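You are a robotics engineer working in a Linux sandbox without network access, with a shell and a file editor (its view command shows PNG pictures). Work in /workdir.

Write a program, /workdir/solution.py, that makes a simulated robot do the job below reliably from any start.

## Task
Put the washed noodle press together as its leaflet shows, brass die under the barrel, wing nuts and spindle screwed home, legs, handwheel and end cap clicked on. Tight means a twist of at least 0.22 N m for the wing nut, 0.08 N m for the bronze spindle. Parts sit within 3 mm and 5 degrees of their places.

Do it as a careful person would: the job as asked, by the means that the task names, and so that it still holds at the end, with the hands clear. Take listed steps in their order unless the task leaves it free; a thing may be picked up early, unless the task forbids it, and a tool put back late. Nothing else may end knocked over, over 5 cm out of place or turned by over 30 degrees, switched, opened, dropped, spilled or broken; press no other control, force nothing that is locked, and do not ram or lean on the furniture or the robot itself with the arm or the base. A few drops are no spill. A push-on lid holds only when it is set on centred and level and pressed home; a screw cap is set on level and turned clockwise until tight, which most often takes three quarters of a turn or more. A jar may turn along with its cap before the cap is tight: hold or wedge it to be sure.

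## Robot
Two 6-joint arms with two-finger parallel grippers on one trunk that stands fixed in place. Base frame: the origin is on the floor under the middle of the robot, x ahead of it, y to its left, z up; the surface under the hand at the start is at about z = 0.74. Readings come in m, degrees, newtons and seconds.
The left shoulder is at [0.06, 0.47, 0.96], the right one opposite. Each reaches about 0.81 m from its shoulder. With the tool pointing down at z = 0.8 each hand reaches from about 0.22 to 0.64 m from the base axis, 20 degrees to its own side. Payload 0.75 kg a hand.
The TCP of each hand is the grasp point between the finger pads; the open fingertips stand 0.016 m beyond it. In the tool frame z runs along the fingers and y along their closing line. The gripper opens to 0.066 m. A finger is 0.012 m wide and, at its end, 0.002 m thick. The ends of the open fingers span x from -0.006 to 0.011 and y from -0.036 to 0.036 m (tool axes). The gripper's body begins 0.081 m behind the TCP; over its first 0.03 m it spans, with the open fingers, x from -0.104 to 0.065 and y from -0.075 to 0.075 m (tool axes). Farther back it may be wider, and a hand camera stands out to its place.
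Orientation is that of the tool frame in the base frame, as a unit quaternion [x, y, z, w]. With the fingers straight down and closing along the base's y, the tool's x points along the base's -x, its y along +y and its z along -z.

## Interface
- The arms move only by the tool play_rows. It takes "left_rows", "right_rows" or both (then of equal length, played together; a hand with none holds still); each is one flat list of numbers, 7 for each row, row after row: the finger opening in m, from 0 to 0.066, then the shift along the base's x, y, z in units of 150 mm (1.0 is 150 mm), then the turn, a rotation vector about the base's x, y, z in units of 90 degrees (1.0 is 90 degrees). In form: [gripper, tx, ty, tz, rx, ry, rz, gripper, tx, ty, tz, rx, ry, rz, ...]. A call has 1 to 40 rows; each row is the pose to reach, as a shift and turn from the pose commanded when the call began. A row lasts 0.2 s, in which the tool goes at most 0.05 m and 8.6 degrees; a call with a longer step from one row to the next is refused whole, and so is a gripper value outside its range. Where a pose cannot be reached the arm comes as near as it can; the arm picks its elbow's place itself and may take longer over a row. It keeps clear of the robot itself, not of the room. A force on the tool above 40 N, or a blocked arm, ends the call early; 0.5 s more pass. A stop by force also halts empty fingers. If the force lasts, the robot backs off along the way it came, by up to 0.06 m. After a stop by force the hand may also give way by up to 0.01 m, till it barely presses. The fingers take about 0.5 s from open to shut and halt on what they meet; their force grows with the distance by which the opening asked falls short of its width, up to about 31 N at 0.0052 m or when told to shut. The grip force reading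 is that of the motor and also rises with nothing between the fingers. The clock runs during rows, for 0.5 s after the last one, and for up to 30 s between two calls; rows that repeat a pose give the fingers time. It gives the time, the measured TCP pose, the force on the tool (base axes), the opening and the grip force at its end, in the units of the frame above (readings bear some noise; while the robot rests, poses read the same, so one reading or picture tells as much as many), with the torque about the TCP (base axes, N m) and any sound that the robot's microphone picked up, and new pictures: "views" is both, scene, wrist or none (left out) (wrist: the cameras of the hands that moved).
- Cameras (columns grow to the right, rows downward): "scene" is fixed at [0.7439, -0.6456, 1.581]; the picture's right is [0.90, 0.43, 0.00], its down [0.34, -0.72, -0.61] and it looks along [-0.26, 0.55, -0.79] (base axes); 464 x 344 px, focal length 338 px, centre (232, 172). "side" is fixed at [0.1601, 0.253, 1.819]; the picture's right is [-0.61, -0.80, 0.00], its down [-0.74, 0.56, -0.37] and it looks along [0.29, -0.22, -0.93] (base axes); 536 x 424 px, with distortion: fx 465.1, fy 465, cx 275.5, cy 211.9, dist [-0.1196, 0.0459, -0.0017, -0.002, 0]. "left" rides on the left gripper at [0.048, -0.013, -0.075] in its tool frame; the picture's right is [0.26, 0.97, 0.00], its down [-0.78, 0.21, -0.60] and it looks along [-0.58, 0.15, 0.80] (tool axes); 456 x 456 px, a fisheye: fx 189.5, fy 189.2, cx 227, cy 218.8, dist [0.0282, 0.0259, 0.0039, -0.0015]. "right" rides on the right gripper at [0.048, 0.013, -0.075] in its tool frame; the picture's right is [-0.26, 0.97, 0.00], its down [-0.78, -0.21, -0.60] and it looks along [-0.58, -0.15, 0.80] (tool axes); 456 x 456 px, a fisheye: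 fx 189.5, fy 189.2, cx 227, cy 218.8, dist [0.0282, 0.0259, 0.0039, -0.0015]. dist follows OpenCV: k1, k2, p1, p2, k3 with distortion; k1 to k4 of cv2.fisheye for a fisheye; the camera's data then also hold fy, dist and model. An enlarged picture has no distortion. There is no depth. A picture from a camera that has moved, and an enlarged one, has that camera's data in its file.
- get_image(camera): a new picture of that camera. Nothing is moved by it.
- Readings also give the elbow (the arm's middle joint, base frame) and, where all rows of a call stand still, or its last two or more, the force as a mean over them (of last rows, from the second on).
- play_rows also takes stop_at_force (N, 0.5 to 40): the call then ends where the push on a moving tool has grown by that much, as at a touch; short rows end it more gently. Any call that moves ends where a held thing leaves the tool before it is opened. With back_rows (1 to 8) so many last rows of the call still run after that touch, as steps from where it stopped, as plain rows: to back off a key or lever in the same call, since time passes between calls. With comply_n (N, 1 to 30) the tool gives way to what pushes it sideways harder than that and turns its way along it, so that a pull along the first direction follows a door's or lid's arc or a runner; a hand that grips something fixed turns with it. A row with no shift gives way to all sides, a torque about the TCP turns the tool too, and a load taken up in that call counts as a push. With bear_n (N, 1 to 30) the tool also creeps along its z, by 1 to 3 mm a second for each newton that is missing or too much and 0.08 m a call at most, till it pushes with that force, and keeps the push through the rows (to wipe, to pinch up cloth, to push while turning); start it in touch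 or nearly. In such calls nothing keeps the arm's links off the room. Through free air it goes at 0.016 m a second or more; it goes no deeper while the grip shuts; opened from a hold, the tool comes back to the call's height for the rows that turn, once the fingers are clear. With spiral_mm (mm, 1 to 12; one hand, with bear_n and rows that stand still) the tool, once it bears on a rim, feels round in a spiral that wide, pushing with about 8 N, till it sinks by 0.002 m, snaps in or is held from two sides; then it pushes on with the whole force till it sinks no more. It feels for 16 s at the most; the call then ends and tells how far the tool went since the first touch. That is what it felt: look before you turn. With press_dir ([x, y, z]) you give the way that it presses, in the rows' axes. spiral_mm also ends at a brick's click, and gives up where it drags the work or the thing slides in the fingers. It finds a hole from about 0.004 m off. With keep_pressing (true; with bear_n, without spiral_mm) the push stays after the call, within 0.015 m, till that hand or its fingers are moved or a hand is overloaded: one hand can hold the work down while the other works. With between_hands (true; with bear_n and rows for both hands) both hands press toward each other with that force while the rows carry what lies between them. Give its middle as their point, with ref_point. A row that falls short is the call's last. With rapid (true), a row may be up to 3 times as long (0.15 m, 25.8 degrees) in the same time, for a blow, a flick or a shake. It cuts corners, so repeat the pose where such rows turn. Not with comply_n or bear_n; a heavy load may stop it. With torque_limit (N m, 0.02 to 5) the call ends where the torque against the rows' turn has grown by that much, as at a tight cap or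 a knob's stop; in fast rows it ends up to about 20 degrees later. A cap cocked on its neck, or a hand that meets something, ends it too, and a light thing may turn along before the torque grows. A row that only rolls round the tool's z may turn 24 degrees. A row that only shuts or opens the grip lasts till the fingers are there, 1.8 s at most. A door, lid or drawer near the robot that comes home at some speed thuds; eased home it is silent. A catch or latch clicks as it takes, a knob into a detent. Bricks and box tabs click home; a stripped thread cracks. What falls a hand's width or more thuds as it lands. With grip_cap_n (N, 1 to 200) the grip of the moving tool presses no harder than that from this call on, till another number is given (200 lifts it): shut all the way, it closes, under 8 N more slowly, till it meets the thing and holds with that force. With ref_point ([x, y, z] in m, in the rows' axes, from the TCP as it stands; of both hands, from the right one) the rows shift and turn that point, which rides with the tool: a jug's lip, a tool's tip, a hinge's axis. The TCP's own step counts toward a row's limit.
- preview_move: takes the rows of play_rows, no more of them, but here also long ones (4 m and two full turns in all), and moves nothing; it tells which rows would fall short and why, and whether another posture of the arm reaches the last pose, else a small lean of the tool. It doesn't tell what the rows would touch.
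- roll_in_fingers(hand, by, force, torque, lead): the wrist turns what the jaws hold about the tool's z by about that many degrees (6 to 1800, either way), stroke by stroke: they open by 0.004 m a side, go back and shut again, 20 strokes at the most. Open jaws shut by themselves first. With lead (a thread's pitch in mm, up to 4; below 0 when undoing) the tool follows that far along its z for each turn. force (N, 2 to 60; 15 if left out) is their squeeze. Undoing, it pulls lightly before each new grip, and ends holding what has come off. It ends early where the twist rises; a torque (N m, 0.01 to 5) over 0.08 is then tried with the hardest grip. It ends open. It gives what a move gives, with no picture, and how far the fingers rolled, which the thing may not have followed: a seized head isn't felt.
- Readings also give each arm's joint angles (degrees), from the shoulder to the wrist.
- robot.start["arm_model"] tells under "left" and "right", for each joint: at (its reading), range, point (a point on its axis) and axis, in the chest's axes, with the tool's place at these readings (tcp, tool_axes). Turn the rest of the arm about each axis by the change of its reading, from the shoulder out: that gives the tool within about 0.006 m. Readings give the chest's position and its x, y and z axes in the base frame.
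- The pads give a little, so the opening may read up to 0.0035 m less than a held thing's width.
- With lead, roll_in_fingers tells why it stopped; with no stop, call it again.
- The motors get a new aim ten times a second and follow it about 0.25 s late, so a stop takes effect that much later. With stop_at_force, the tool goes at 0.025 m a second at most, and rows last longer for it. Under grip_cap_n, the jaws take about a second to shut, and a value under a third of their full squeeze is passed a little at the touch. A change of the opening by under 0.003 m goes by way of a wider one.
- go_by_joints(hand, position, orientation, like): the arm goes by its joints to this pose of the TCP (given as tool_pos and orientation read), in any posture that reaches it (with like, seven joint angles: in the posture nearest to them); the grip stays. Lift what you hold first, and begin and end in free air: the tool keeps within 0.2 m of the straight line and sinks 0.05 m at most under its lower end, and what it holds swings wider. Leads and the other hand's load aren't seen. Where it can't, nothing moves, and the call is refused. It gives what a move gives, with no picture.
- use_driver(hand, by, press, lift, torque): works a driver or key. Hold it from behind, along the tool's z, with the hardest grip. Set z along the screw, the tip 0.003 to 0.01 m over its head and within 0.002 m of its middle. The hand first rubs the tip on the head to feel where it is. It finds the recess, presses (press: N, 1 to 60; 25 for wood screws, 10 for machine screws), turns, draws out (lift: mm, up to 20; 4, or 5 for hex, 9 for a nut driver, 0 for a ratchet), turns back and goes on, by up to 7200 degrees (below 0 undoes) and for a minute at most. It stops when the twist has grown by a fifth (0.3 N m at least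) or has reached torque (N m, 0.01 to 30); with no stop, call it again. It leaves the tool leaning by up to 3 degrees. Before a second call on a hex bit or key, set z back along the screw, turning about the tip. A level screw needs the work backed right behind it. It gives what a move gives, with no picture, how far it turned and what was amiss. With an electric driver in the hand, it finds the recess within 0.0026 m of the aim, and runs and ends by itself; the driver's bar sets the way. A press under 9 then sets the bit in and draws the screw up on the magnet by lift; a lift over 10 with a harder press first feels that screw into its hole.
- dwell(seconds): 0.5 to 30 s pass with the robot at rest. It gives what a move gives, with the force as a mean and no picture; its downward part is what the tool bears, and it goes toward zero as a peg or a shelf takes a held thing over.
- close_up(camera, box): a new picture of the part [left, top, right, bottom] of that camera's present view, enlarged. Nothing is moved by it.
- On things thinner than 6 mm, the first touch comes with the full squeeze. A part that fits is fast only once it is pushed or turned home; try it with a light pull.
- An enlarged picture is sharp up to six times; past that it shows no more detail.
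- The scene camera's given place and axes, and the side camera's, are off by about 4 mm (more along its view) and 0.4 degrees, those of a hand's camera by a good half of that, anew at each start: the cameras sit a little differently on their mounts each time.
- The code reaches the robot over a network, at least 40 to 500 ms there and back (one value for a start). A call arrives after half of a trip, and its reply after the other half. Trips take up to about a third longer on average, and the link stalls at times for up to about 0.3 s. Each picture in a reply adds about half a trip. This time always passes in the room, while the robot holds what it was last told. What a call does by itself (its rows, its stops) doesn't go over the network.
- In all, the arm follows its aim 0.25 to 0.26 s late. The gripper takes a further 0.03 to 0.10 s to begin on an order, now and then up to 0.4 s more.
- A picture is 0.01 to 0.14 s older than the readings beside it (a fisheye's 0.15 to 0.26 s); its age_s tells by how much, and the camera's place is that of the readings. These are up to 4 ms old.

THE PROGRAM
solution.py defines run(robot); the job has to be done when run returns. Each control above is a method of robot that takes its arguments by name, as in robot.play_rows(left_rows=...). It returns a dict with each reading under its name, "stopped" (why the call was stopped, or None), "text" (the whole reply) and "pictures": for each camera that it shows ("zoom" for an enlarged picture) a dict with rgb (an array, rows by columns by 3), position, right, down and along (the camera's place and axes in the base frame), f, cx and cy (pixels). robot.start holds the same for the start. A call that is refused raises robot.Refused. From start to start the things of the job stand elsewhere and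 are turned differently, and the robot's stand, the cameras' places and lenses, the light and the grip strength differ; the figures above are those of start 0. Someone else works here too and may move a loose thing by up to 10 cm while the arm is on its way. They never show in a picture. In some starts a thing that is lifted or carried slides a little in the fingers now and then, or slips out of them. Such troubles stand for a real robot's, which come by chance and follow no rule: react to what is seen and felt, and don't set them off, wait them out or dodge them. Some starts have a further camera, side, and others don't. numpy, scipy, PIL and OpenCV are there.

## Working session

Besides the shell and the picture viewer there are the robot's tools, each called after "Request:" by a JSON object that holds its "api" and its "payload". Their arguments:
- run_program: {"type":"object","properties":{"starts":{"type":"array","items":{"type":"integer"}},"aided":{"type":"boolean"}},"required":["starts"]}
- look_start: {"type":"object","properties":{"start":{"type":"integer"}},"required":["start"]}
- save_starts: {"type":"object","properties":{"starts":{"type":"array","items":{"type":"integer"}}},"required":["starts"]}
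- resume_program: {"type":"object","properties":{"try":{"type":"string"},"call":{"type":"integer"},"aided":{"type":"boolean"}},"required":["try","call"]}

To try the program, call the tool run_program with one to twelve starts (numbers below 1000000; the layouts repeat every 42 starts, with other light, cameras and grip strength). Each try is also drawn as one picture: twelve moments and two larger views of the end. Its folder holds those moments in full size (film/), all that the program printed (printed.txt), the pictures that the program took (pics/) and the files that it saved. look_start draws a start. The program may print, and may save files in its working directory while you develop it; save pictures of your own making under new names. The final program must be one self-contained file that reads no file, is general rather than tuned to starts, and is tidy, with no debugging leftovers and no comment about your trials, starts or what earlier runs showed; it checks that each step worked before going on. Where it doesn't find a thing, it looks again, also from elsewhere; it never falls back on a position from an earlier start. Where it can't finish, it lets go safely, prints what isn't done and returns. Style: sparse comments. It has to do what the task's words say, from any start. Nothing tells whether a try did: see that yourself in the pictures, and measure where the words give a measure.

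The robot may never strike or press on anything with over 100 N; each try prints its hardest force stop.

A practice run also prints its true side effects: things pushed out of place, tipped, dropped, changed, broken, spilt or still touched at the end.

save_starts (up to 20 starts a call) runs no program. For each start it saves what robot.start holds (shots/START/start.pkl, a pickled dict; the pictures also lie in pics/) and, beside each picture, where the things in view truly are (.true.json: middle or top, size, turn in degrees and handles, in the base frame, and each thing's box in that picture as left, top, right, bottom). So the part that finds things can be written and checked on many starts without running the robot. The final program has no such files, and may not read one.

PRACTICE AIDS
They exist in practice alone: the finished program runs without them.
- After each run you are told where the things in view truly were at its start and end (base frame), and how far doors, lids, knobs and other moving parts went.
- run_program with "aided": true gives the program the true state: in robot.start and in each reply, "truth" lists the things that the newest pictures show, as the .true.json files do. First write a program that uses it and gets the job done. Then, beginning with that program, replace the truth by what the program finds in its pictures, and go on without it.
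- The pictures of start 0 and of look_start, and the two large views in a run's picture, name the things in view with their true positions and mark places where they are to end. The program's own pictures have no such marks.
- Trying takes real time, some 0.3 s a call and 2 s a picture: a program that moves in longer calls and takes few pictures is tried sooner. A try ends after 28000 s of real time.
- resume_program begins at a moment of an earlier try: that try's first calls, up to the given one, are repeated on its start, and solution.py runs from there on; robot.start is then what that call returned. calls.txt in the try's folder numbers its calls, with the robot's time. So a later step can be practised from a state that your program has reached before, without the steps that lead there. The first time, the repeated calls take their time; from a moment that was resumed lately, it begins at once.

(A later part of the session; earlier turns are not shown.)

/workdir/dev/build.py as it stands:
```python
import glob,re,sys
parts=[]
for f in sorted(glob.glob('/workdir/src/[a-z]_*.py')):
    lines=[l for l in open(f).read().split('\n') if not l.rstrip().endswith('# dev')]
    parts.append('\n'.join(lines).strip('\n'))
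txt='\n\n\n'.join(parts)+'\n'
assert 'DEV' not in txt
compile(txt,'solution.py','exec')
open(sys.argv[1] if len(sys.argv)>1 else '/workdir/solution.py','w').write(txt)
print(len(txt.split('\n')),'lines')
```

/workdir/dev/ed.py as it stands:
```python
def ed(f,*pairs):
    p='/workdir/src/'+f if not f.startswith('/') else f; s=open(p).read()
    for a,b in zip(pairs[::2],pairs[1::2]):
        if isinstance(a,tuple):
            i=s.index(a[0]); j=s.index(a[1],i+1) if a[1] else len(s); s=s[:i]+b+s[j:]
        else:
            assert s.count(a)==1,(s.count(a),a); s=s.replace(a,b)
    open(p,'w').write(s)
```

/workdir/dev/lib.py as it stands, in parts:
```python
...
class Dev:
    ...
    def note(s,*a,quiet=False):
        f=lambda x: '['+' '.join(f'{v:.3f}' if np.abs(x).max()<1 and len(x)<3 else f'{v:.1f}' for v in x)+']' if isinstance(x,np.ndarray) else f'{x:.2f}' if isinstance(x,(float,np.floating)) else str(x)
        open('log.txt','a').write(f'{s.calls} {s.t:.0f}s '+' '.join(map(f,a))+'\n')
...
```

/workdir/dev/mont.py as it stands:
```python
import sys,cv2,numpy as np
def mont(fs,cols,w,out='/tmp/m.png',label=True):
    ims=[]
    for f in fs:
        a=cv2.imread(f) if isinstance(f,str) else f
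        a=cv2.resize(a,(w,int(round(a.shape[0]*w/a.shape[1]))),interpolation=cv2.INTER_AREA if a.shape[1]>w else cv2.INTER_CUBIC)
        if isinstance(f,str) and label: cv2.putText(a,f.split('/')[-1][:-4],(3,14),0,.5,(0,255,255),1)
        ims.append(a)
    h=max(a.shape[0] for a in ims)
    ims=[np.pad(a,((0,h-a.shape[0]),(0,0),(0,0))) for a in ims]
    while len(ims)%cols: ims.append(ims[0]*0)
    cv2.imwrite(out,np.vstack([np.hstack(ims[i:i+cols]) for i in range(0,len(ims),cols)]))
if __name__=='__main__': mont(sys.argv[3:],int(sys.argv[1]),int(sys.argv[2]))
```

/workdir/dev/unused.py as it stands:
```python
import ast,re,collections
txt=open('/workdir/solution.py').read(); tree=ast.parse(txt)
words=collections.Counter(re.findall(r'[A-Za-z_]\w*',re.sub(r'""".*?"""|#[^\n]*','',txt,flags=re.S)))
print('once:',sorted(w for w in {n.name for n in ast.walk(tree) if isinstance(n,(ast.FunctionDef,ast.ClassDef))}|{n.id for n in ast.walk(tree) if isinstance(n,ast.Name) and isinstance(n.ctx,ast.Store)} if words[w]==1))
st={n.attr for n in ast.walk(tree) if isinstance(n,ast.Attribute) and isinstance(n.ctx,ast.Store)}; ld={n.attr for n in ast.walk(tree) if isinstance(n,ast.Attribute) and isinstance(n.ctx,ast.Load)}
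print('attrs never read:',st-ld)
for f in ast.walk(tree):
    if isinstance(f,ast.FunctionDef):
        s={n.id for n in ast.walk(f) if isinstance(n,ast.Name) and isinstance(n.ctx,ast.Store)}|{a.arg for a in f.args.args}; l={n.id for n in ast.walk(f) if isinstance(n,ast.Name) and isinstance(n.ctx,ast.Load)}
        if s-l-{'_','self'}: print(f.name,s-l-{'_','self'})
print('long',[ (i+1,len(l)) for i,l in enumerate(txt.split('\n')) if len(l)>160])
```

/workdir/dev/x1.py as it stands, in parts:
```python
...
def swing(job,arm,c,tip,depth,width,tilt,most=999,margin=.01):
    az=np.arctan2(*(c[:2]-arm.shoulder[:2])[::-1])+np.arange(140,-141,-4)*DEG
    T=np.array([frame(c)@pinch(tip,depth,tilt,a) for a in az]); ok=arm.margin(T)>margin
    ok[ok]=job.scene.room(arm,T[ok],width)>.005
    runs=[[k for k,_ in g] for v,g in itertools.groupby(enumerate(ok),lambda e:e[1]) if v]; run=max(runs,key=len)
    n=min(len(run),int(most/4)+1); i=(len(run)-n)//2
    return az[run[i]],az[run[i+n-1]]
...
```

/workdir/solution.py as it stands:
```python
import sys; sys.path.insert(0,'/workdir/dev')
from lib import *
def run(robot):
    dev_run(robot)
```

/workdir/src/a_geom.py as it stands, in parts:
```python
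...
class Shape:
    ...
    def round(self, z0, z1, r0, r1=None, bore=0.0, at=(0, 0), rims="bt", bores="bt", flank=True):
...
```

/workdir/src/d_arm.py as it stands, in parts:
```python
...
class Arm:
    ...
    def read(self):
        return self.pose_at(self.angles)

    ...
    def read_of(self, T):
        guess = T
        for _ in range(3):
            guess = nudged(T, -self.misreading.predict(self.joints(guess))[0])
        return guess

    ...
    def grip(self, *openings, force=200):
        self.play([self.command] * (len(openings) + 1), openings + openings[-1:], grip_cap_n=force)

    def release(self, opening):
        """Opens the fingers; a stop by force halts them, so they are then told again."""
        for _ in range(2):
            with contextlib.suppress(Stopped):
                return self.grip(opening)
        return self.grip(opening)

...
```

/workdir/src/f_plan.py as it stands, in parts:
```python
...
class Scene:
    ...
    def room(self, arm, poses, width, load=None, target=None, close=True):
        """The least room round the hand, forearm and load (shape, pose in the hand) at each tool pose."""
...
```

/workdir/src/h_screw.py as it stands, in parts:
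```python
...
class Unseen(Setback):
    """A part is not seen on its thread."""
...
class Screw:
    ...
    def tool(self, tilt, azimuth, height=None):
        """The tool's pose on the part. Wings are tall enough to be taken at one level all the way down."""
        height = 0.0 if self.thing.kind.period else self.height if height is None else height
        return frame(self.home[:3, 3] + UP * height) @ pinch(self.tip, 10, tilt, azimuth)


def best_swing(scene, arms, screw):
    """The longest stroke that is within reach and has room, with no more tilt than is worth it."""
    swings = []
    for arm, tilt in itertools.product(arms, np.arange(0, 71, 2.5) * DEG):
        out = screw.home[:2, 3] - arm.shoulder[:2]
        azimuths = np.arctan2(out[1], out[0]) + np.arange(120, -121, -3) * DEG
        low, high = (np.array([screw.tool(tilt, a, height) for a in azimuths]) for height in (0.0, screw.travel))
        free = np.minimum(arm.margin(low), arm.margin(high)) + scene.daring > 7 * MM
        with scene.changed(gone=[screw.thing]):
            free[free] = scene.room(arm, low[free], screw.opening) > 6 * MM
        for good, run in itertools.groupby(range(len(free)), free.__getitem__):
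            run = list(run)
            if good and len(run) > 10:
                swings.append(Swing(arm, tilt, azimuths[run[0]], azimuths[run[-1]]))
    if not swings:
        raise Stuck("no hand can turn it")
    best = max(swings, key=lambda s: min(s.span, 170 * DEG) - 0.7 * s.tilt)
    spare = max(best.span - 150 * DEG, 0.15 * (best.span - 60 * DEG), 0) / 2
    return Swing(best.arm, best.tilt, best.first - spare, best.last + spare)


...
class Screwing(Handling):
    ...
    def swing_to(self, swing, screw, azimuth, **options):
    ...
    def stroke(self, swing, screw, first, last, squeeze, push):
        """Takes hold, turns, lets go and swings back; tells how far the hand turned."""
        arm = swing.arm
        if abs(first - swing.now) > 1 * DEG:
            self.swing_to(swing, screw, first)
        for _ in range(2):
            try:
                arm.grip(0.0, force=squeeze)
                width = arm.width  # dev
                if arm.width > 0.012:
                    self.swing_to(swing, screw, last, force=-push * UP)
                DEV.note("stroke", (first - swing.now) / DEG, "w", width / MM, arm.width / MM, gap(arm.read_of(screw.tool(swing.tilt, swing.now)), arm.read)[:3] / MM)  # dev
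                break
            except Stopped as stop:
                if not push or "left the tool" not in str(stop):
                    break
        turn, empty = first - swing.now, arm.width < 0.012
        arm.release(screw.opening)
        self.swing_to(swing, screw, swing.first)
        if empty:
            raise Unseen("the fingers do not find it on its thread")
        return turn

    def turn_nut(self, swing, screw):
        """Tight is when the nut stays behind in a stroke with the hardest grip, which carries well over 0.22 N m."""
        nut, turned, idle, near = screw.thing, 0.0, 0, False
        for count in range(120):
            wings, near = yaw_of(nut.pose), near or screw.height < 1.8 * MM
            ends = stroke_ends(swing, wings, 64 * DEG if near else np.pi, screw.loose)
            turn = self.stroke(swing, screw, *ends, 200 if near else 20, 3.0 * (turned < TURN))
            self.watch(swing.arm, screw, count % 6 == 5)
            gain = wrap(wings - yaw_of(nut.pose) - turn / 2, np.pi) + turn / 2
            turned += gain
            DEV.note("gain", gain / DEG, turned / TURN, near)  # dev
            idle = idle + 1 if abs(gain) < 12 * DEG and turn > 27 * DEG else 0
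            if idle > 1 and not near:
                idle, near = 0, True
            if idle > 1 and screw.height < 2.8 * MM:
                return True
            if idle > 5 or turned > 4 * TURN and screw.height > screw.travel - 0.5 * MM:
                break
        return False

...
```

```bash
cd /workdir && cat > /tmp/e.py <<'E'
from ed import ed
ed('h_screw.py','np.arange(0, 71, 2.5) * DEG','np.arange(17.5, 71, 2.5) * DEG',
'''    """The longest stroke that is within reach and has room, with no more tilt than is worth it."""''','''    """The longest stroke that is within reach and has room. Some tilt keeps all joints running, so that none sticks."""''',
('''        for _ in range(2):
            try:
                arm.grip(0.0, force=squeeze)''','    def turn_nut'),'''        found = True
        for again in (False, True):
            try:
                arm.grip(0.0, force=squeeze)
                found = again or arm.width > 0.012
                width = arm.width  # dev
                if arm.width > 0.012:
                    self.swing_to(swing, screw, last, force=-push * UP)
                DEV.note("stroke", (first - swing.now) / DEG, "w", width / MM, arm.width / MM, gap(arm.read_of(screw.tool(swing.tilt, swing.now)), arm.read)[:3] / MM)  # dev
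                break
            except Stopped as stop:
                if not push or "left the tool" not in str(stop):
                    break
        turn = first - swing.now
        arm.release(screw.opening)
        self.swing_to(swing, screw, swing.first)
        if not found:
            raise Unseen("the fingers do not find it on its thread")
        return turn

''')
E
PYTHONPATH=dev python3 /tmp/e.py
cat > dev/chk.py <<'E'
import glob,re,sys
for f in sorted(glob.glob(f'/workdir/runs/{sys.argv[1]}_*/log.txt')):
    out=[]; steps=re.split(r'.*=== STEP ',open(f).read())[1:]
    for s in steps:
        name=s.split('\n')[0]
        if 'nut' in name or 'spindle' in name:
            w=re.findall(r'watch (\S+) \S+ \[\S+ \S+ (\S+)\]',s); g=re.findall(r'gain (\S+) (\S+)',s); t=re.findall(r'turned (\S+)',s)
            out.append(f"{name.split()[-1]} h{w[-1][1]} "+(f"{[round(float(x[0])) for x in g[-2:]]} {g[-1][1]}" if g else t[-1]))
        snd=re.findall(r'heard: (.*)',s)
        if snd: out.append(name.split()[-1][:5]+':'+'+'.join(x[:10] for x in snd))
    print(f[14:-8],' | '.join(out).replace('leg:snap | ','L'))
E
python3 dev/chk.py 044; python3 - <<'E'
import cv2,glob
print(cv2.imread('/workdir/runs/044_start74/film.png').shape, cv2.imread(glob.glob('/workdir/runs/044_start74/film/11*')[0]).shape)
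E
```

```text
044_start44 LLLLnut h0.1 [8, -1] 6.09 | nut h0.1 [-8, -5] 0.10 | spindle h-0.8 4.25 | handw:snap | cap:snap+pop+snap
044_start48 LLLLnut h-0.3 [3, 0] 6.22 | nut h-0.3 [7, 0] 6.14 | spindle h-0.9 4.47 | handw:snap | cap:snap
044_start51 LLLLnut h0.3 [0, 1] 6.05 | nut h-0.2 [2, -3] 6.09 | spindle h-0.9 4.31 | handw:snap | cap:snap
044_start52 LLLLnut h-0.2 [2, 1] 6.14 | nut h0.5 [1, -3] 6.09 | spindle h-0.9 4.53 | handw:snap | cap:snap
044_start53 LLLLnut h-0.7 [0, 0] 0.00 | nut h-0.3 [5, 3] 6.10 | spindle h-0.8 4.70 | handw:snap | cap:snap
044_start56 LLLLnut h0.2 [0, 0] 6.06 | nut h0.1 [4, 0] 6.14 | spindle h-0.3 4.68 | handw:snap | cap:snap
044_start57 LLLLnut h-0.4 [-2, 7] 6.07 | nut h-0.4 [11, -2] 6.06 | spindle h-0.4 4.86 | handw:snap | cap:snap
044_start62 LLLLnut h-0.0 [0, 0] 6.23 | nut h0.2 [0, 1] 6.09 | spindle h-0.8 4.47 | handw:snap | cap:snap
044_start74 LLLLnut h-0.3 [2, 0] 6.17 | nut h-0.3 [7, -3] 0.09 | spindle h-0.8 4.37 | handw:snap | cap:snap+pop+snap
044_start81 LLLLnut h-0.1 [5, 2] 6.15 | nut h0.5 [7, 10] 6.12 | spindle h-0.6 4.25 | handw:snap | cap:snap
044_start82 LLLLnut h0.0 [1, 0] 6.17 | nut h0.1 [3, -5] 6.08 | spindle h-0.7 4.97 | handw:snap | cap:snap
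044_start83 LLLLnut h0.0 [0, 1] 6.05 | nut h0.0 [4, 0] 6.11 | spindle h-0.6 4.40 | handw:snap | cap:snap
(1000, 1280, 3) (400, 640, 3)
```

View /workdir/runs/044_start62/film.png

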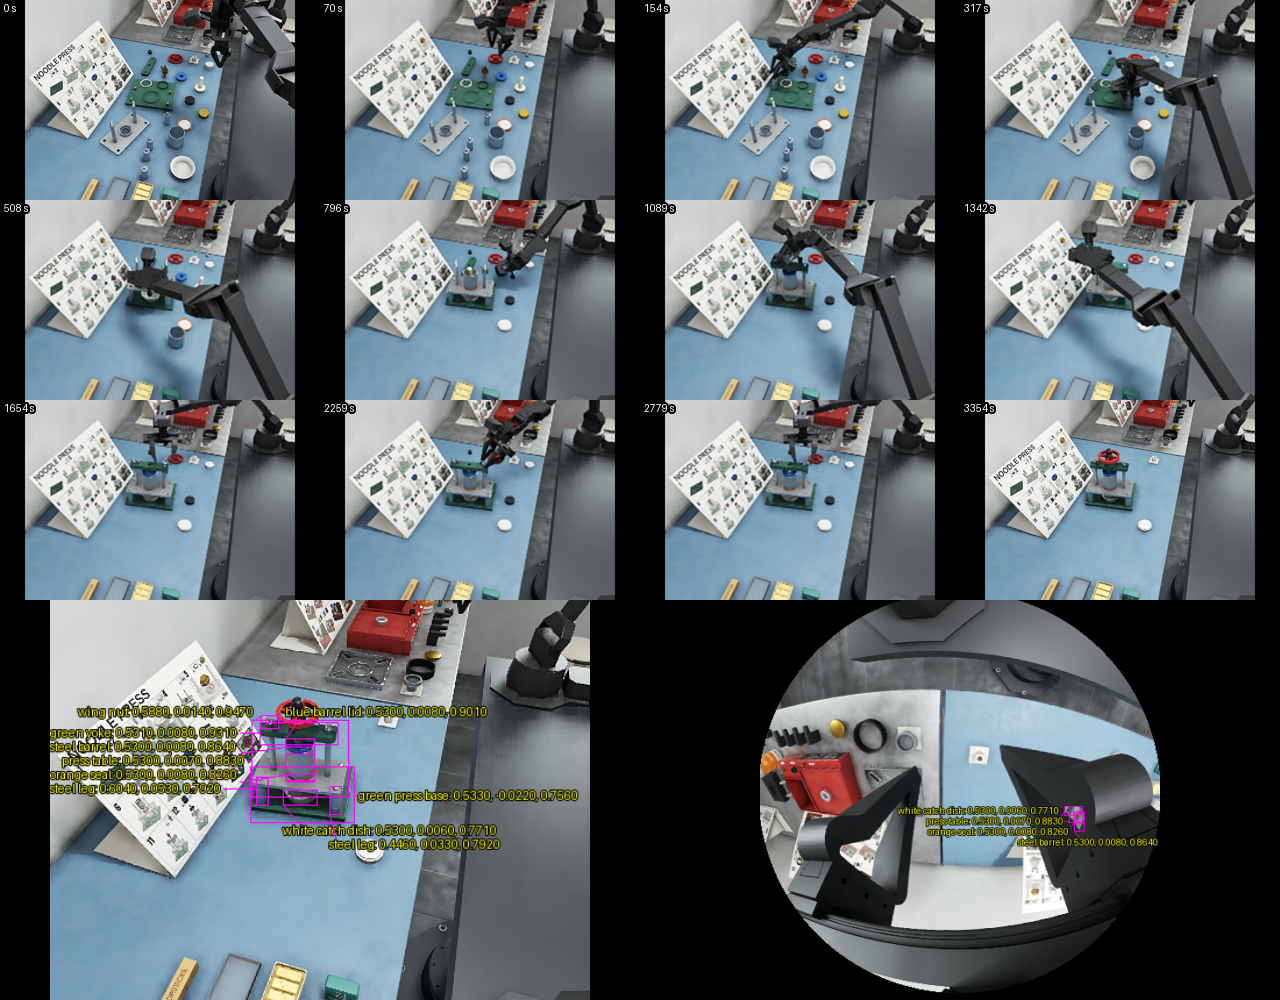

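```bash
cd /workdir && grep -E "STEP|SWING|TROUBLE" runs/044_start62/log.txt | cut -c1-80 | tr '\n' ';'; echo; sed -n '/STEP 4/,/STEP 5/p' runs/044_start62/log.txt | grep -v "locate\|feel" | cut -c1-110 | tail -16; grep -h "inspect dish" runs/044*/log.txt runs/039*/log.txt | cut -d' ' -f5-; cat > dev/ends.py <<'E'
from lib import *
ims=[]
for d in sorted(glob.glob(f'/workdir/runs/{sys.argv[1]}_*')):
    im=cv2.imread(sorted(glob.glob(d+'/film/*'))[-1]); f=im.astype(int)
    g=((f[...,1]>f[...,2]*1.35)&(f[...,1]>f[...,0]*1.1)&(f[...,1]>35)).astype(np.float32); g[330:]=0
    y,x=np.unravel_index(cv2.GaussianBlur(g,(0,0),30).argmax(),g.shape); y=np.clip(y-15,80,320); x=np.clip(x,80,560)
    c=cv2.resize(im[y-80:y+80,x-80:x+80],(380,380),interpolation=cv2.INTER_CUBIC); cv2.putText(c,d.split('start')[-1],(5,25),0,.9,(0,255,255),2); ims.append(c)
mont(ims,4,380)
E
python3 dev/ends.py 044
```

```text
42 83s === STEP 0 leg;71 156s === STEP 1 leg;102 218s === STEP 2 leg;131 269s === STEP 3 leg;162 323s === STEP 4 dish;194 376s === STEP 5 table;221 460s TROUBLE Setback('it has slipped out of the fingers') check_hold<take<ad;265 532s === STEP 6 seal;299 594s === STEP 7 brass die;333 648s === STEP 8 barrel;372 712s === STEP 9 piston;404 765s === STEP 10 lid;437 827s === STEP 11 yoke;471 889s === STEP 12 wing nut;507 974s SWING left 50.00 72.75;777 1500s === STEP 13 wing nut;813 1564s SWING right 47.50 121.20;1408 2784s === STEP 14 spindle;1440 2832s SWING left 55.00 100.80;1547 3076s === STEP 15 handwheel;1559 3109s TROUBLE Setback('it has slipped out of the fingers') check_hold<take<;1598 3176s === STEP 16 end cap;1630 3230s === STEP 17 black die;1663 3287s === STEP 18 white die;
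171 344s load 1.81 -6.20 28.23
177 356s host 0.72 260 [-0.1 0.1 0.0]
177 356s hover [-1.7 1.3 -17.4 -0.5 2.2 0.1] -3.23
181 360s host 0.70 260 [-0.0 0.0 0.1]
181 360s hover [-0.4 0.6 -13.5 0.1 0.1 0.2] -3.19
182 363s above [-0.7 0.6 5.3 -0.0 0.0 -0.1]
183 364s above [-0.5 0.7 5.3 0.1 0.1 -0.1]
184 365s above [1.1 -0.3 7.2 -0.1 -0.2 0.1]
185 367s lowered -1.50 [1.0 -0.9 1.1 -0.2 -0.4 -0.3]
186 368s lowered -1.50 [0.7 -1.0 0.8 -0.3 -0.3 -0.2]
186 368s inside 0.76 False
189 369s host 0.73 260 [-0.1 0.2 0.1]
189 369s seen at [0.7 -1.5 0.6 -0.7 -0.3 -0.2]
194 376s inspect dish 0.76 108 [0.7 -1.4 0.7 -0.8 -0.8 -0.0]
194 376s STATE 5 call 194
194 376s === STEP 5 table
0.74 144 [0.6 -0.4 1.2 -0.3 -0.9 0.0]
0.71 122 [0.5 -0.0 1.0 0.1 -0.4 0.0]
0.70 124 [0.4 0.3 1.4 0.5 -0.2 0.0]
0.74 123 [0.2 0.8 1.4 -0.0 -0.3 0.0]
0.82 132 [-0.1 -0.9 1.1 -0.2 0.3 0.0]
0.76 126 [1.2 -0.3 0.7 -0.3 -0.8 -0.0]
0.83 129 [0.8 -0.5 0.5 0.2 -0.6 0.0]
0.76 108 [0.7 -1.4 0.7 -0.8 -0.8 -0.0]
0.74 103 [1.0 -0.5 0.6 -0.7 -0.2 -0.0]
0.75 143 [0.5 0.3 1.2 -0.1 -0.2 -0.0]
0.79 133 [1.1 0.2 1.1 0.2 -0.5 -0.0]
0.68 104 [0.3 0.4 1.2 0.0 0.2 0.0]
0.79 135 [1.6 -0.5 0.7 -0.2 -0.5 0.0]
0.78 126 [1.0 0.5 1.6 0.6 -1.2 -0.0]
0.83 95 [0.7 -0.4 0.4 -0.6 -0.1 0.0]
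0.80 117 [0.8 0.5 1.0 0.2 0.1 0.0]
0.74 117 [-0.2 -0.7 0.7 -0.2 -0.0 -0.0]
0.75 123 [0.6 -0.0 2.1 -0.4 -1.0 -0.0]
0.74 132 [0.9 0.5 1.1 0.1 -0.2 0.0]
0.73 143 [1.1 -0.6 1.0 -0.3 -0.5 0.0]
0.79 125 [0.3 0.0 1.4 0.2 0.2 -0.0]
0.77 129 [1.2 -0.4 1.6 -0.4 -1.3 0.0]
0.77 120 [0.5 0.2 1.1 -0.1 -0.4 -0.0]
```

View /tmp/m.png

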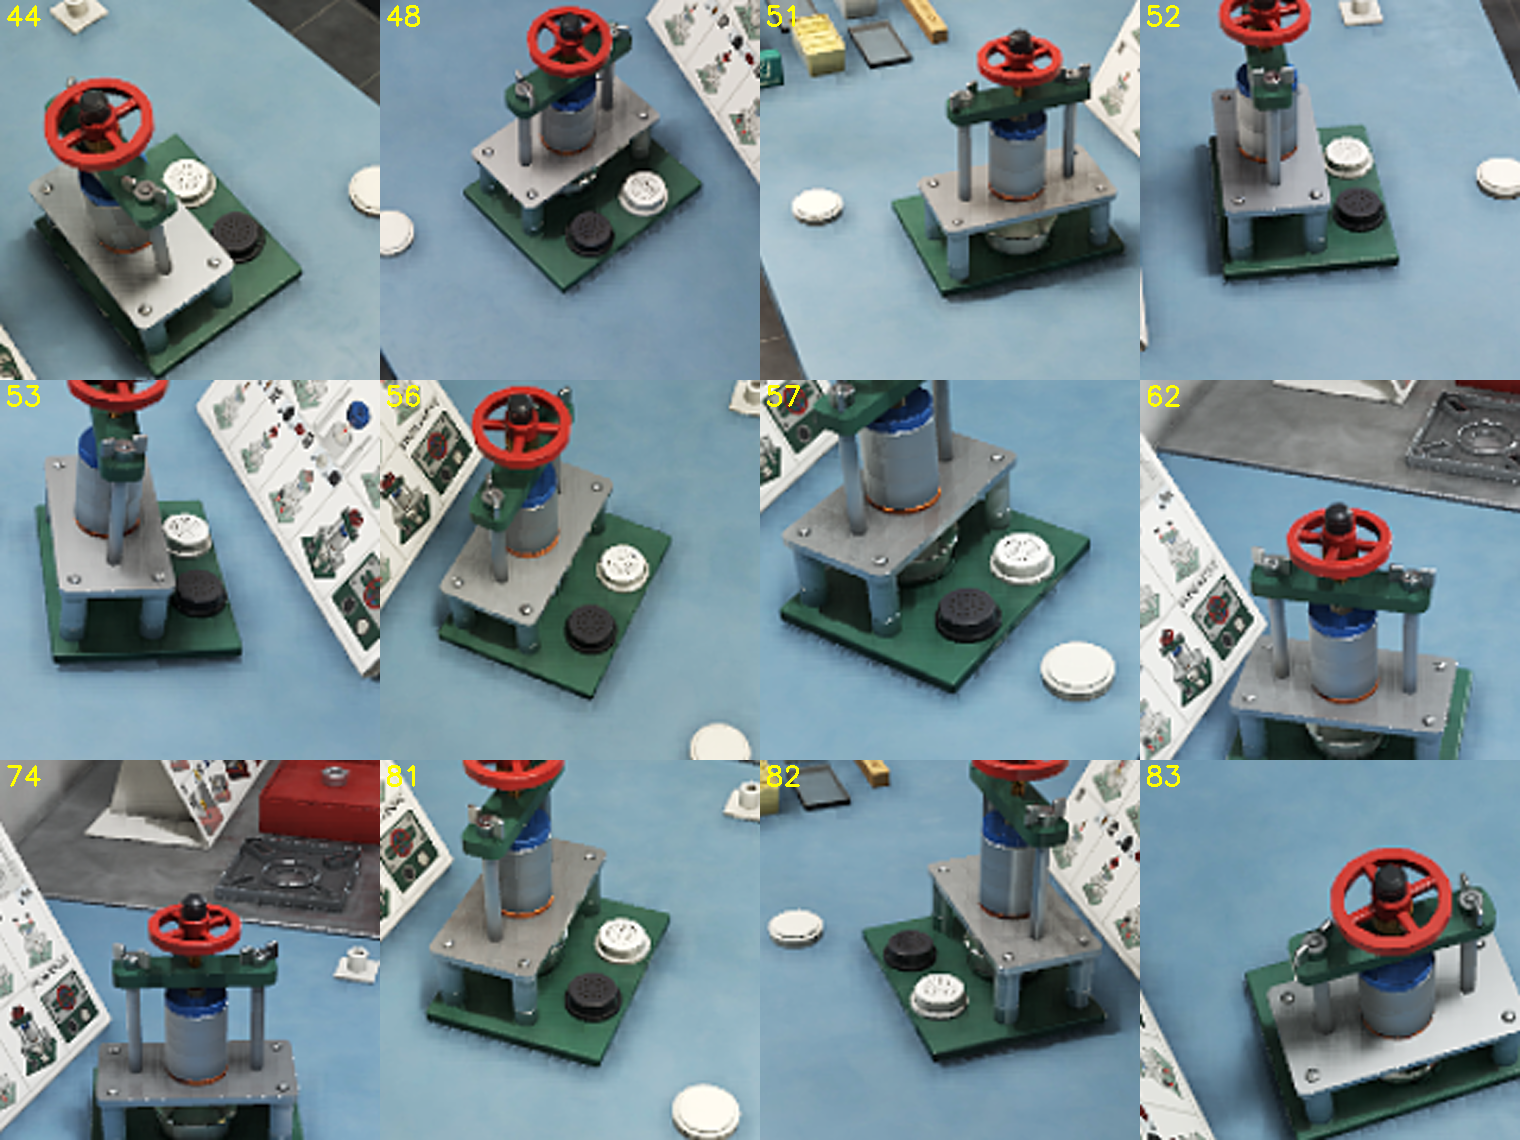

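```bash
cd /workdir && ls src dev && wc -l src/*.py && grep -n "SWING\|STEP\|step" runs/044_start62/log.txt | head -60
```

```text
dev:
__pycache__
basic.py
build.py
calres.pkl
cam.py
chk.py
ed.py
ends.py
fake
fitdims.py
lg.py
lib.py
mont.py
rect.py
s1.py
s10.py
s11.py
s12.py
s13.py
s14.py
s15.py
s16.py
s17.py
s18.py
s19.py
s2.py
s20.py
s21.py
s22.py
s23.py
s24.py
s25.py
s26.py
s27.py
s28.py
s29.py
s3.py
s30.py
s31.py
s32.py
s33.py
s34.py
s35.py
s36.py
s37.py
s4.py
s40.py
s41.py
s42.py
s43.py
s44.py
s45.py
s46.py
s5.py
s6.py
s7.py
s8.py
s9.py
stub.py
t1.py
t10.py
t11.py
t12.py
t2.py
t3.py
t4.py
t5.py
t6.py
t7.py
t8.py
t9.py
top.py
u1.py
u2.py
unused.py
x1.py
x2.py

src:
a_geom.py
b_parts.py
c_vision.py
d_arm.py
e_search.py
f_plan.py
g_work.py
h_screw.py
i_job.py
   279 src/a_geom.py
   187 src/b_parts.py
   236 src/c_vision.py
   331 src/d_arm.py
   263 src/e_search.py
   528 src/f_plan.py
   700 src/g_work.py
   212 src/h_screw.py
   176 src/i_job.py
  2912 total
32:42 83s === STEP 0 leg
57:71 156s === STEP 1 leg
82:102 218s === STEP 2 leg
107:131 269s === STEP 3 leg
134:162 323s === STEP 4 dish
163:194 376s === STEP 5 table
213:265 532s === STEP 6 seal
242:299 594s === STEP 7 brass die
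273:333 648s === STEP 8 barrel
306:372 712s === STEP 9 piston
335:404 765s === STEP 10 lid
363:437 827s === STEP 11 yoke
392:471 889s === STEP 12 wing nut
422:507 974s SWING left 50.00 72.75
558:777 1500s === STEP 13 wing nut
588:813 1564s SWING right 47.50 121.20
867:1408 2784s === STEP 14 spindle
894:1440 2832s SWING left 55.00 100.80
944:1547 3076s === STEP 15 handwheel
982:1598 3176s === STEP 16 end cap
1010:1630 3230s === STEP 17 black die
1039:1663 3287s === STEP 18 white die
```

```bash
cd /workdir && cat src/h_screw.py
```

```text
# ---------------------------------------------------------------- screwing

TURN = 2 * np.pi
# How far a part goes down its thread, the height of the fingertips on it and their opening (mm).
THREADS = {"wing nut": (7.5, 5, 52), "spindle": (15.3, 33, 46)}


class Unseen(Setback):
    """A part is not seen on its thread."""


class Swing:
    """A hand's clockwise stroke about an upright axis: its tilt, and the azimuths from first down to last."""

    def __init__(self, arm, tilt, first, last):
        self.arm, self.tilt, self.first, self.last = arm, tilt, first, last
        self.now = (first + last) / 2

    @property
    def span(self):
        return self.first - self.last


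class Screw:
    """A part on its thread."""

    def __init__(self, seat):
        travel, self.tip, opening = THREADS[seat.name]
        self.thing, self.travel, self.opening = seat.part, travel * MM, opening * MM
        self.home = shifted(seat.pose, -self.travel * UP)

    @property
    def height(self):
        return self.thing.pose[2, 3] - self.home[2, 3]

    @property
    def loose(self):
        return self.height > self.travel - 2 * MM

    def tool(self, tilt, azimuth, height=None):
        """The tool's pose on the part. Wings are tall enough to be taken at one level all the way down."""
        height = 0.0 if self.thing.kind.period else self.height if height is None else height
        return frame(self.home[:3, 3] + UP * height) @ pinch(self.tip, 10, tilt, azimuth)


def best_swing(scene, arms, screw):
    """The longest stroke that is within reach and has room. Some tilt keeps all joints running, so that none sticks."""
    swings = []
    for arm, tilt in itertools.product(arms, np.arange(17.5, 71, 2.5) * DEG):
        out = screw.home[:2, 3] - arm.shoulder[:2]
        azimuths = np.arctan2(out[1], out[0]) + np.arange(120, -121, -3) * DEG
        low, high = (np.array([screw.tool(tilt, a, height) for a in azimuths]) for height in (0.0, screw.travel))
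        free = np.minimum(arm.margin(low), arm.margin(high)) + scene.daring > 7 * MM
        with scene.changed(gone=[screw.thing]):
            free[free] = scene.room(arm, low[free], screw.opening) > 6 * MM
        for good, run in itertools.groupby(range(len(free)), free.__getitem__):
            run = list(run)
            if good and len(run) > 10:
                swings.append(Swing(arm, tilt, azimuths[run[0]], azimuths[run[-1]]))
    if not swings:
        raise Stuck("no hand can turn it")
    best = max(swings, key=lambda s: min(s.span, 170 * DEG) - 0.7 * s.tilt)
    spare = max(best.span - 150 * DEG, 0.15 * (best.span - 60 * DEG), 0) / 2
    return Swing(best.arm, best.tilt, best.first - spare, best.last + spare)


def stroke_ends(swing, wings, most, loose):
    """The azimuths of a stroke that takes wings at this yaw by their tips or their hub, and leaves them so for the next."""
    def firm(lead):
        lead = np.abs(wrap(lead, np.pi))
        for slack in (0.4, 0.7, 1.0) if loose else (1.0,):
            good = (lead < slack * 7 * DEG) | (lead > (90 - slack * 32) * DEG)
            if good.any():
                break
        return good

    lead, steps = swing.first + np.pi / 2 - wings, np.arange(0, swing.span + 1e-6, 2 * DEG)
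    skips = steps[steps < swing.span - 28 * DEG]
    skip = next(iter(skips[firm(lead - skips)]), 0.0)
    turns = steps[(steps <= min(swing.span - skip, most)) & (steps >= 28 * DEG)]
    turn = turns[firm(lead + turns)].max(initial=0) or turns[-1]
    return swing.first - skip, swing.first - skip - turn


class Screwing(Handling):
    """Turns parts with a leaning hand, which swings about the thread's axis."""

    def watch(self, arm, screw, locate=True):
        """Measures the part's height on its thread and the yaw of its wings."""
        thing, winged = screw.thing, bool(screw.thing.kind.period)
        views, tool = arm.views((apply(thing.pose, thing.shape.middle), thing.shape.radius + 0.014), whole=locate)
        if locate:
            self.locate(arm, views, tool, [t for t in self.scene.things if t.fitted and t is not thing])
        rises = np.array([-1.5, 1.5] if winged else [-6, -3, 0, 3]) * MM
        yaws = np.arange(0, np.pi, 12 * DEG) if winged else [0.0]
        spread, covers = spread_of([0.8, 0.8, 1.5], [0, 0, 6 * winged]), self.scene.covers(thing)
        fits = [fit_body(views[:1], thing.shape, thing.pose @ flat(0, 0, z, yaw), spread, covers) for z in rises for yaw in yaws]
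        fit = max(fits, key=lambda f: f.quality)
        if winged and fit.quality < 0.42 and screw.loose:
            spread, top = spread_of(1.5, [7, 7, 6]), shifted(screw.home, (screw.travel + 1.5 * MM) * UP)
            cocked = max((fit_body(views[:1], thing.shape, spin(top, yaw), spread, covers) for yaw in yaws), key=lambda f: f.quality)
            DEV.note("cocked?", fit.quality, cocked.quality, lean_of(cocked.pose) / DEG)  # dev
            fit = cocked if cocked.quality > fit.quality + 0.08 else fit
        DEV.note("watch", fit.quality, fit.count, (fit.pose - screw.home)[:3, 3] / MM, wrap(yaw_of(fit.pose), np.pi) / DEG)  # dev
        DEV.show("watch", views[:1], [(thing.shape, fit.pose)])  # dev
        if fit.quality < 0.28:
            raise Unseen("it is not to be seen on its thread")
        thing.pose = flat(*screw.home[:2, 3], max(fit.pose[2, 3], screw.home[2, 3]), yaw_of(fit.pose))

    def swing_to(self, swing, screw, azimuth, **options):
        arm, count = swing.arm, int(abs(azimuth - swing.now) / (7.5 * DEG)) + 2
        path = [arm.joints(arm.read_of(screw.tool(swing.tilt, a))) for a in np.linspace(swing.now, azimuth, count)[1:]]
        try:
            arm.follow(path, learn=False, **options)
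        finally:
            closing = arm.true_of(arm.read)[:3, 1]
            middle = (swing.now + azimuth) / 2
            swing.now = middle + wrap(np.arctan2(-closing[0], closing[1]) - middle)

    def straddle(self, swing, screw):
        """Sets the open fingers round the part, and learns where the hand truly is along the stroke."""
        arm, swing.now = swing.arm, (swing.first + swing.last) / 2
        aim = screw.tool(swing.tilt, swing.now)
        away = standoff(self.scene, arm, aim, screw.opening, screw.thing)[0]
        arm.opening = screw.opening
        self.travel(arm, shifted(aim, away))
        self.watch(arm, screw)
        aim = screw.tool(swing.tilt, swing.now)
        arm.line(arm.read_of(shifted(aim, 0.8 * away)), arm.read_of(shifted(aim, 3 * MM * UP)))
        self.watch(arm, screw)
        for azimuth in (swing.last, swing.first) if swing.span > 45 * DEG else ():
            self.swing_to(swing, screw, azimuth)
            self.watch(arm, screw)

    def stroke(self, swing, screw, first, last, squeeze, push):
        """Takes hold, turns, lets go and swings back; tells how far the hand turned."""
        arm = swing.arm
        if abs(first - swing.now) > 1 * DEG:
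            self.swing_to(swing, screw, first)
        found = True
        for again in (False, True):
            try:
                arm.grip(0.0, force=squeeze)
                found = again or arm.width > 0.012
                width = arm.width  # dev
                if arm.width > 0.012:
                    self.swing_to(swing, screw, last, force=-push * UP)
                DEV.note("stroke", (first - swing.now) / DEG, "w", width / MM, arm.width / MM, gap(arm.read_of(screw.tool(swing.tilt, swing.now)), arm.read)[:3] / MM)  # dev
                break
            except Stopped as stop:
                if not push or "left the tool" not in str(stop):
                    break
        turn = first - swing.now
        arm.release(screw.opening)
        self.swing_to(swing, screw, swing.first)
        if not found:
            raise Unseen("the fingers do not find it on its thread")
        return turn

    def turn_nut(self, swing, screw):
        """Tight is when the nut stays behind in a stroke with the hardest grip, which carries well over 0.22 N m."""
        nut, turned, idle, near = screw.thing, 0.0, 0, False
        for count in range(120):
            wings, near = yaw_of(nut.pose), near or screw.height < 1.8 * MM
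            ends = stroke_ends(swing, wings, 64 * DEG if near else np.pi, screw.loose)
            turn = self.stroke(swing, screw, *ends, 200 if near else 20, 3.0 * (turned < TURN))
            self.watch(swing.arm, screw, count % 6 == 5)
            gain = wrap(wings - yaw_of(nut.pose) - turn / 2, np.pi) + turn / 2
            turned += gain
            DEV.note("gain", gain / DEG, turned / TURN, near)  # dev
            idle = idle + 1 if abs(gain) < 12 * DEG and turn > 27 * DEG else 0
            if idle > 1 and not near:
                idle, near = 0, True
            if idle > 1 and screw.height < 2.8 * MM:
                return True
            if idle > 5 or turned > 4 * TURN and screw.height > screw.travel - 0.5 * MM:
                break
        return False

    def turn_spindle(self, swing, screw):
        """Tight is when it sinks no more and the fingers slide on its knob, which takes well over 0.08 N m."""
        turned, idle = 0.0, 0
        while turned < 12 * TURN and idle < 5:
            height = screw.height
            for _ in range(int(TURN / swing.span / 2) + 1):
                turned += self.stroke(swing, screw, swing.first, swing.last, 15 + 4 * idle, 3.0 * screw.loose)
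            self.watch(swing.arm, screw)
            DEV.note("turned", turned / TURN, idle)  # dev
            idle = idle + 1 if screw.height > height - 0.7 * MM else 0
            if idle and height < 2 * MM:
                return True
        return False

    def screw_home(self, seat):
        screw = Screw(seat)
        swing = best_swing(self.scene, self.arms, screw)
        DEV.note("SWING", swing.arm.hand, swing.tilt / DEG, swing.span / DEG)  # dev
        try:
            self.straddle(swing, screw)
            tight = (self.turn_nut if screw.thing.kind.period else self.turn_spindle)(swing, screw)
        except Unseen:
            self.regain()
            if self.strayed(screw.thing):
                seat.part = None
            raise
        self.withdraw(swing.arm, screw.thing)
        if not tight:
            if screw.height > screw.travel - 1.5 * MM:
                screw.thing.fitted, seat.part = False, None
            raise Setback("it does not get tight")
```

```bash
cd /workdir && sed -n 586,700p runs/044_start62/log.txt | cut -c1-150
```

```text
813 1564s locate 0.65 924 [0.1 0.1 0.1 -0.0 -0.0 -0.1]
813 1564s inspect wing nut 0.60 130 [-0.2 0.0 -1.3 0.3 -1.1 -0.5]
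813 1564s SWING right 47.50 121.20
817 1572s locate 0.66 694 [-1.0 -1.5 -0.7 0.2 0.2 0.3]
817 1572s watch 0.60 120 [-0.6 -0.3 7.5] 27.64
821 1577s locate 0.62 600 [-0.2 0.2 -0.3 0.1 0.0 0.1]
821 1577s watch 0.63 108 [-0.4 -0.2 7.5] 27.06
825 1583s locate 0.61 617 [-1.7 -1.1 -0.2 0.3 -0.3 0.4]
825 1583s watch 0.69 133 [-0.8 -0.4 7.5] 27.38
829 1591s locate 0.66 615 [0.3 -0.3 0.1 0.3 -0.0 0.0]
829 1591s watch 0.57 145 [-0.8 -0.6 7.5] 28.07
832 1601s stroke 49.97 w 15.70 16.20 [-0.2 -0.1 -0.6]
836 1608s watch 0.59 132 [-1.1 -0.2 7.3] -32.69
836 1608s gain 60.76 0.17 False
839 1616s stroke 50.00 w 37.30 37.30 [0.5 0.4 -1.9]
843 1624s watch 0.56 119 [-0.9 -0.6 7.3] -81.50
843 1624s gain 48.82 0.30 False
845 1631s stroke 80.09 w 16.50 16.10 [-0.1 0.2 0.4]
849 1638s watch 0.59 147 [-1.8 -0.8 7.0] 1.07
849 1638s gain 97.43 0.58 False
852 1646s stroke 83.75 w 37.20 37.20 [0.7 0.3 -2.2]
856 1654s watch 0.60 121 [-1.1 -0.6 6.7] -77.09
856 1654s gain 78.16 0.79 False
858 1662s stroke 84.15 w 16.90 16.80 [0.1 1.2 0.0]
862 1669s watch 0.62 145 [-1.1 0.1 6.1] 16.06
862 1669s gain 86.85 1.03 False
865 1677s stroke 97.77 w 37.20 37.20 [0.3 0.1 -1.8]
870 1685s locate 0.65 616 [-0.0 -0.2 -0.1 0.0 -0.0 -0.2]
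870 1685s watch 0.58 116 [-1.0 -0.6 5.9] -82.58
870 1685s gain 98.65 1.31 False
872 1692s stroke 79.69 w 16.00 16.10 [0.0 0.1 -0.1]
876 1699s watch 0.54 145 [-1.4 0.7 5.6] 16.47
876 1699s gain 80.95 1.53 False
879 1708s stroke 97.95 w 37.20 37.20 [0.3 0.3 -1.7]
883 1715s watch 0.59 106 [-1.0 -0.3 5.3] 89.45
883 1715s gain 107.02 1.83 False
885 1722s stroke 76.21 w 16.20 16.20 [-0.5 0.9 0.1]
889 1728s watch 0.59 147 [-1.2 -0.1 4.9] 18.51
889 1728s gain 70.94 2.03 False
891 1736s stroke 120.20 w 36.50 36.60 [0.3 -0.9 0.3]
895 1743s watch 0.61 122 [-1.1 -0.6 4.3] 61.46
895 1743s gain 137.05 2.41 False
898 1752s stroke 101.95 w 16.20 16.20 [-0.9 -0.1 -2.5]
902 1760s watch 0.61 128 [-1.5 -0.3 4.1] -33.71
902 1760s gain 95.17 2.67 False
905 1768s stroke 68.17 w 37.50 37.50 [0.1 -0.6 -2.4]
910 1775s locate 0.65 593 [-0.0 0.0 -0.3 0.0 0.0 -0.1]
910 1775s watch 0.66 105 [-1.2 0.0 3.7] 78.09
910 1775s gain 68.20 2.86 False
912 1784s stroke 119.91 w 16.00 16.00 [-1.5 0.6 -0.6]
916 1792s watch 0.55 130 [-1.3 0.0 3.2] -32.72
916 1792s gain 110.82 3.17 False
919 1801s stroke 68.05 w 37.00 37.00 [0.7 -0.1 -2.4]
923 1808s watch 0.65 103 [-1.5 -0.5 2.9] 79.22
923 1808s gain 68.06 3.36 False
925 1817s stroke 119.74 w 16.10 16.10 [-1.2 0.7 0.0]
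929 1825s watch 0.57 132 [-1.0 0.0 2.3] -32.30
929 1825s gain 111.52 3.67 False
932 1834s stroke 68.11 w 37.10 37.60 [0.0 0.0 -2.3]
936 1842s watch 0.63 105 [-1.1 -0.2 2.5] 79.44
936 1842s gain 68.26 3.86 False
938 1850s stroke 119.98 w 16.00 16.00 [-1.6 0.8 0.2]
942 1858s watch 0.53 128 [-1.0 -0.1 1.8] -32.74
942 1858s gain 112.17 4.17 False
945 1866s stroke 68.02 w 37.10 37.00 [-0.1 -0.1 -2.2]
950 1874s locate 0.64 600 [0.1 -0.1 0.1 -0.0 -0.0 -0.0]
950 1874s watch 0.59 108 [-1.1 -0.1 1.9] 79.09
950 1874s gain 68.17 4.36 False
952 1882s stroke 119.72 w 16.00 16.00 [-1.3 0.6 0.2]
956 1890s watch 0.53 131 [-1.0 0.1 1.2] -33.13
956 1890s gain 112.22 4.67 False
959 1898s stroke 64.03 w 36.90 36.90 [0.6 -0.2 -2.4]
963 1906s watch 0.61 99 [-1.3 -0.5 1.3] 84.21
963 1906s gain 62.66 4.84 True
965 1912s stroke 64.37 w 16.10 16.10 [-0.7 0.2 -0.2]
969 1918s watch 0.53 147 [-0.9 -0.3 1.1] 28.66
969 1918s gain 55.55 5.00 True
972 1925s stroke 64.01 w 15.80 15.80 [0.5 -0.3 -1.9]
976 1933s watch 0.57 133 [-1.2 -0.3 0.5] -27.54
976 1933s gain 56.20 5.15 True
979 1941s stroke 64.22 w 36.80 36.80 [0.6 0.1 -2.2]
983 1948s watch 0.59 113 [-0.9 -0.2 0.5] 88.52
983 1948s gain 63.94 5.33 True
985 1954s stroke 64.17 w 15.80 15.80 [-0.4 0.4 0.5]
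990 1959s locate 0.64 614 [-0.3 0.1 0.4 -0.0 0.0 -0.1]
990 1959s watch 0.57 143 [-1.1 -0.5 0.5] 23.60
990 1959s gain 64.92 5.51 True
992 1966s stroke 64.30 w 36.90 36.90 [-0.8 0.5 0.8]
996 1971s watch 0.66 119 [-1.5 0.2 0.4] -44.34
996 1971s gain 67.94 5.70 True
998 1976s stroke 56.30 w 16.10 16.10 [-0.5 0.1 0.1]
1002 1982s watch 0.65 107 [-1.2 0.4 0.2] 75.37
1002 1982s gain 60.29 5.87 True
1005 1988s stroke 62.27 w 15.60 15.60 [-0.9 0.1 -2.3]
1009 1995s watch 0.58 140 [-1.1 -0.1 -0.1] 21.22
1009 1995s gain 54.14 6.02 True
1011 2001s stroke 64.54 w 36.80 32.80 [-0.7 -0.2 -0.1]
1015 2007s watch 0.54 139 [-1.5 -0.1 -0.1] -13.72
1015 2007s gain 34.94 6.12 True
1018 2014s stroke 63.58 w 36.70 16.20 [-1.1 0.6 -1.8]
1022 2022s watch 0.49 142 [-1.4 0.2 -0.2] 4.77
1022 2022s gain -18.49 6.06 True
1025 2030s stroke 64.21 w 36.90 16.00 [-1.0 0.2 -1.4]
1030 2035s locate 0.64 590 [0.0 0.0 -0.3 0.0 0.0 -0.0]
1030 2035s watch 0.57 137 [-1.3 0.8 -0.4] 19.46
1030 2035s gain -14.69 6.02 True
1032 2042s stroke 64.68 w 36.90 32.80 [-0.9 -0.6 -1.2]
1036 2047s watch 0.54 132 [-1.2 0.2 -0.4] -13.59
1036 2047s gain 33.05 6.12 True
1039 2055s stroke 63.53 w 37.00 16.20 [-0.7 0.1 -1.7]
1043 2062s watch 0.51 137 [-1.1 0.5 -0.5] 3.89
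1043 2062s gain -17.48 6.07 True
1046 2070s stroke 64.00 w 36.80 15.80 [-0.5 0.2 -1.6]
1050 2076s watch 0.56 142 [-1.3 -0.2 -0.2] 10.65
1050 2076s gain -6.76 6.05 True
```

```bash
cd /workdir && python3 dev/build.py && python3 dev/unused.py && wc solution.py && awk '{ if (length($0) > 140) c++ } END {print c+0}' solution.py && grep -n "DEV\|# dev" solution.py | head; head -60 solution.py
```

```text
2876 lines
once: []
attrs never read: set()
long []
  2875  17900 139979 solution.py
12
"""Assembles the noodle press.

Every part has a small geometric model. Its edges are fitted to the pictures to find the part, to learn where the
soft arms truly are, and to line up what a hand holds with its place. The base stands near the end of the arms'
reach, so grasps are planned with a leaning tool and checked for room.
"""
import contextlib
import copy
import functools
import heapq
import itertools
import re

import cv2
import numpy as np
from scipy.spatial.transform import Rotation

cv2.setNumThreads(1)

MM = 0.001
DEG = np.pi / 180
BENCH = 0.74
PIXEL_MIDDLE = 0.5
HANDS = ("left", "right")
UP = np.array([0.0, 0.0, 1.0])


# ---------------------------------------------------------------- frames

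def norm(v):
    return float(np.linalg.norm(v))


def unit(v):
    return np.asarray(v, float) / (np.linalg.norm(v, axis=-1, keepdims=True) + 1e-12)


def wrap(a, period=2 * np.pi):
    return (a + period / 2) % period - period / 2


def rot(v):
    return cv2.Rodrigues(np.asarray(v, float))[0]


def rotvec(R):
    return Rotation.from_matrix(R).as_rotvec()


def frame(t=(0, 0, 0), R=None):
    T = np.eye(4)
    T[:3, 3] = t
    if R is not None:
        T[:3, :3] = R
    return T


def flat(x, y, z, yaw=0.0):
    return frame((x, y, z), rot([0, 0, yaw]))
```

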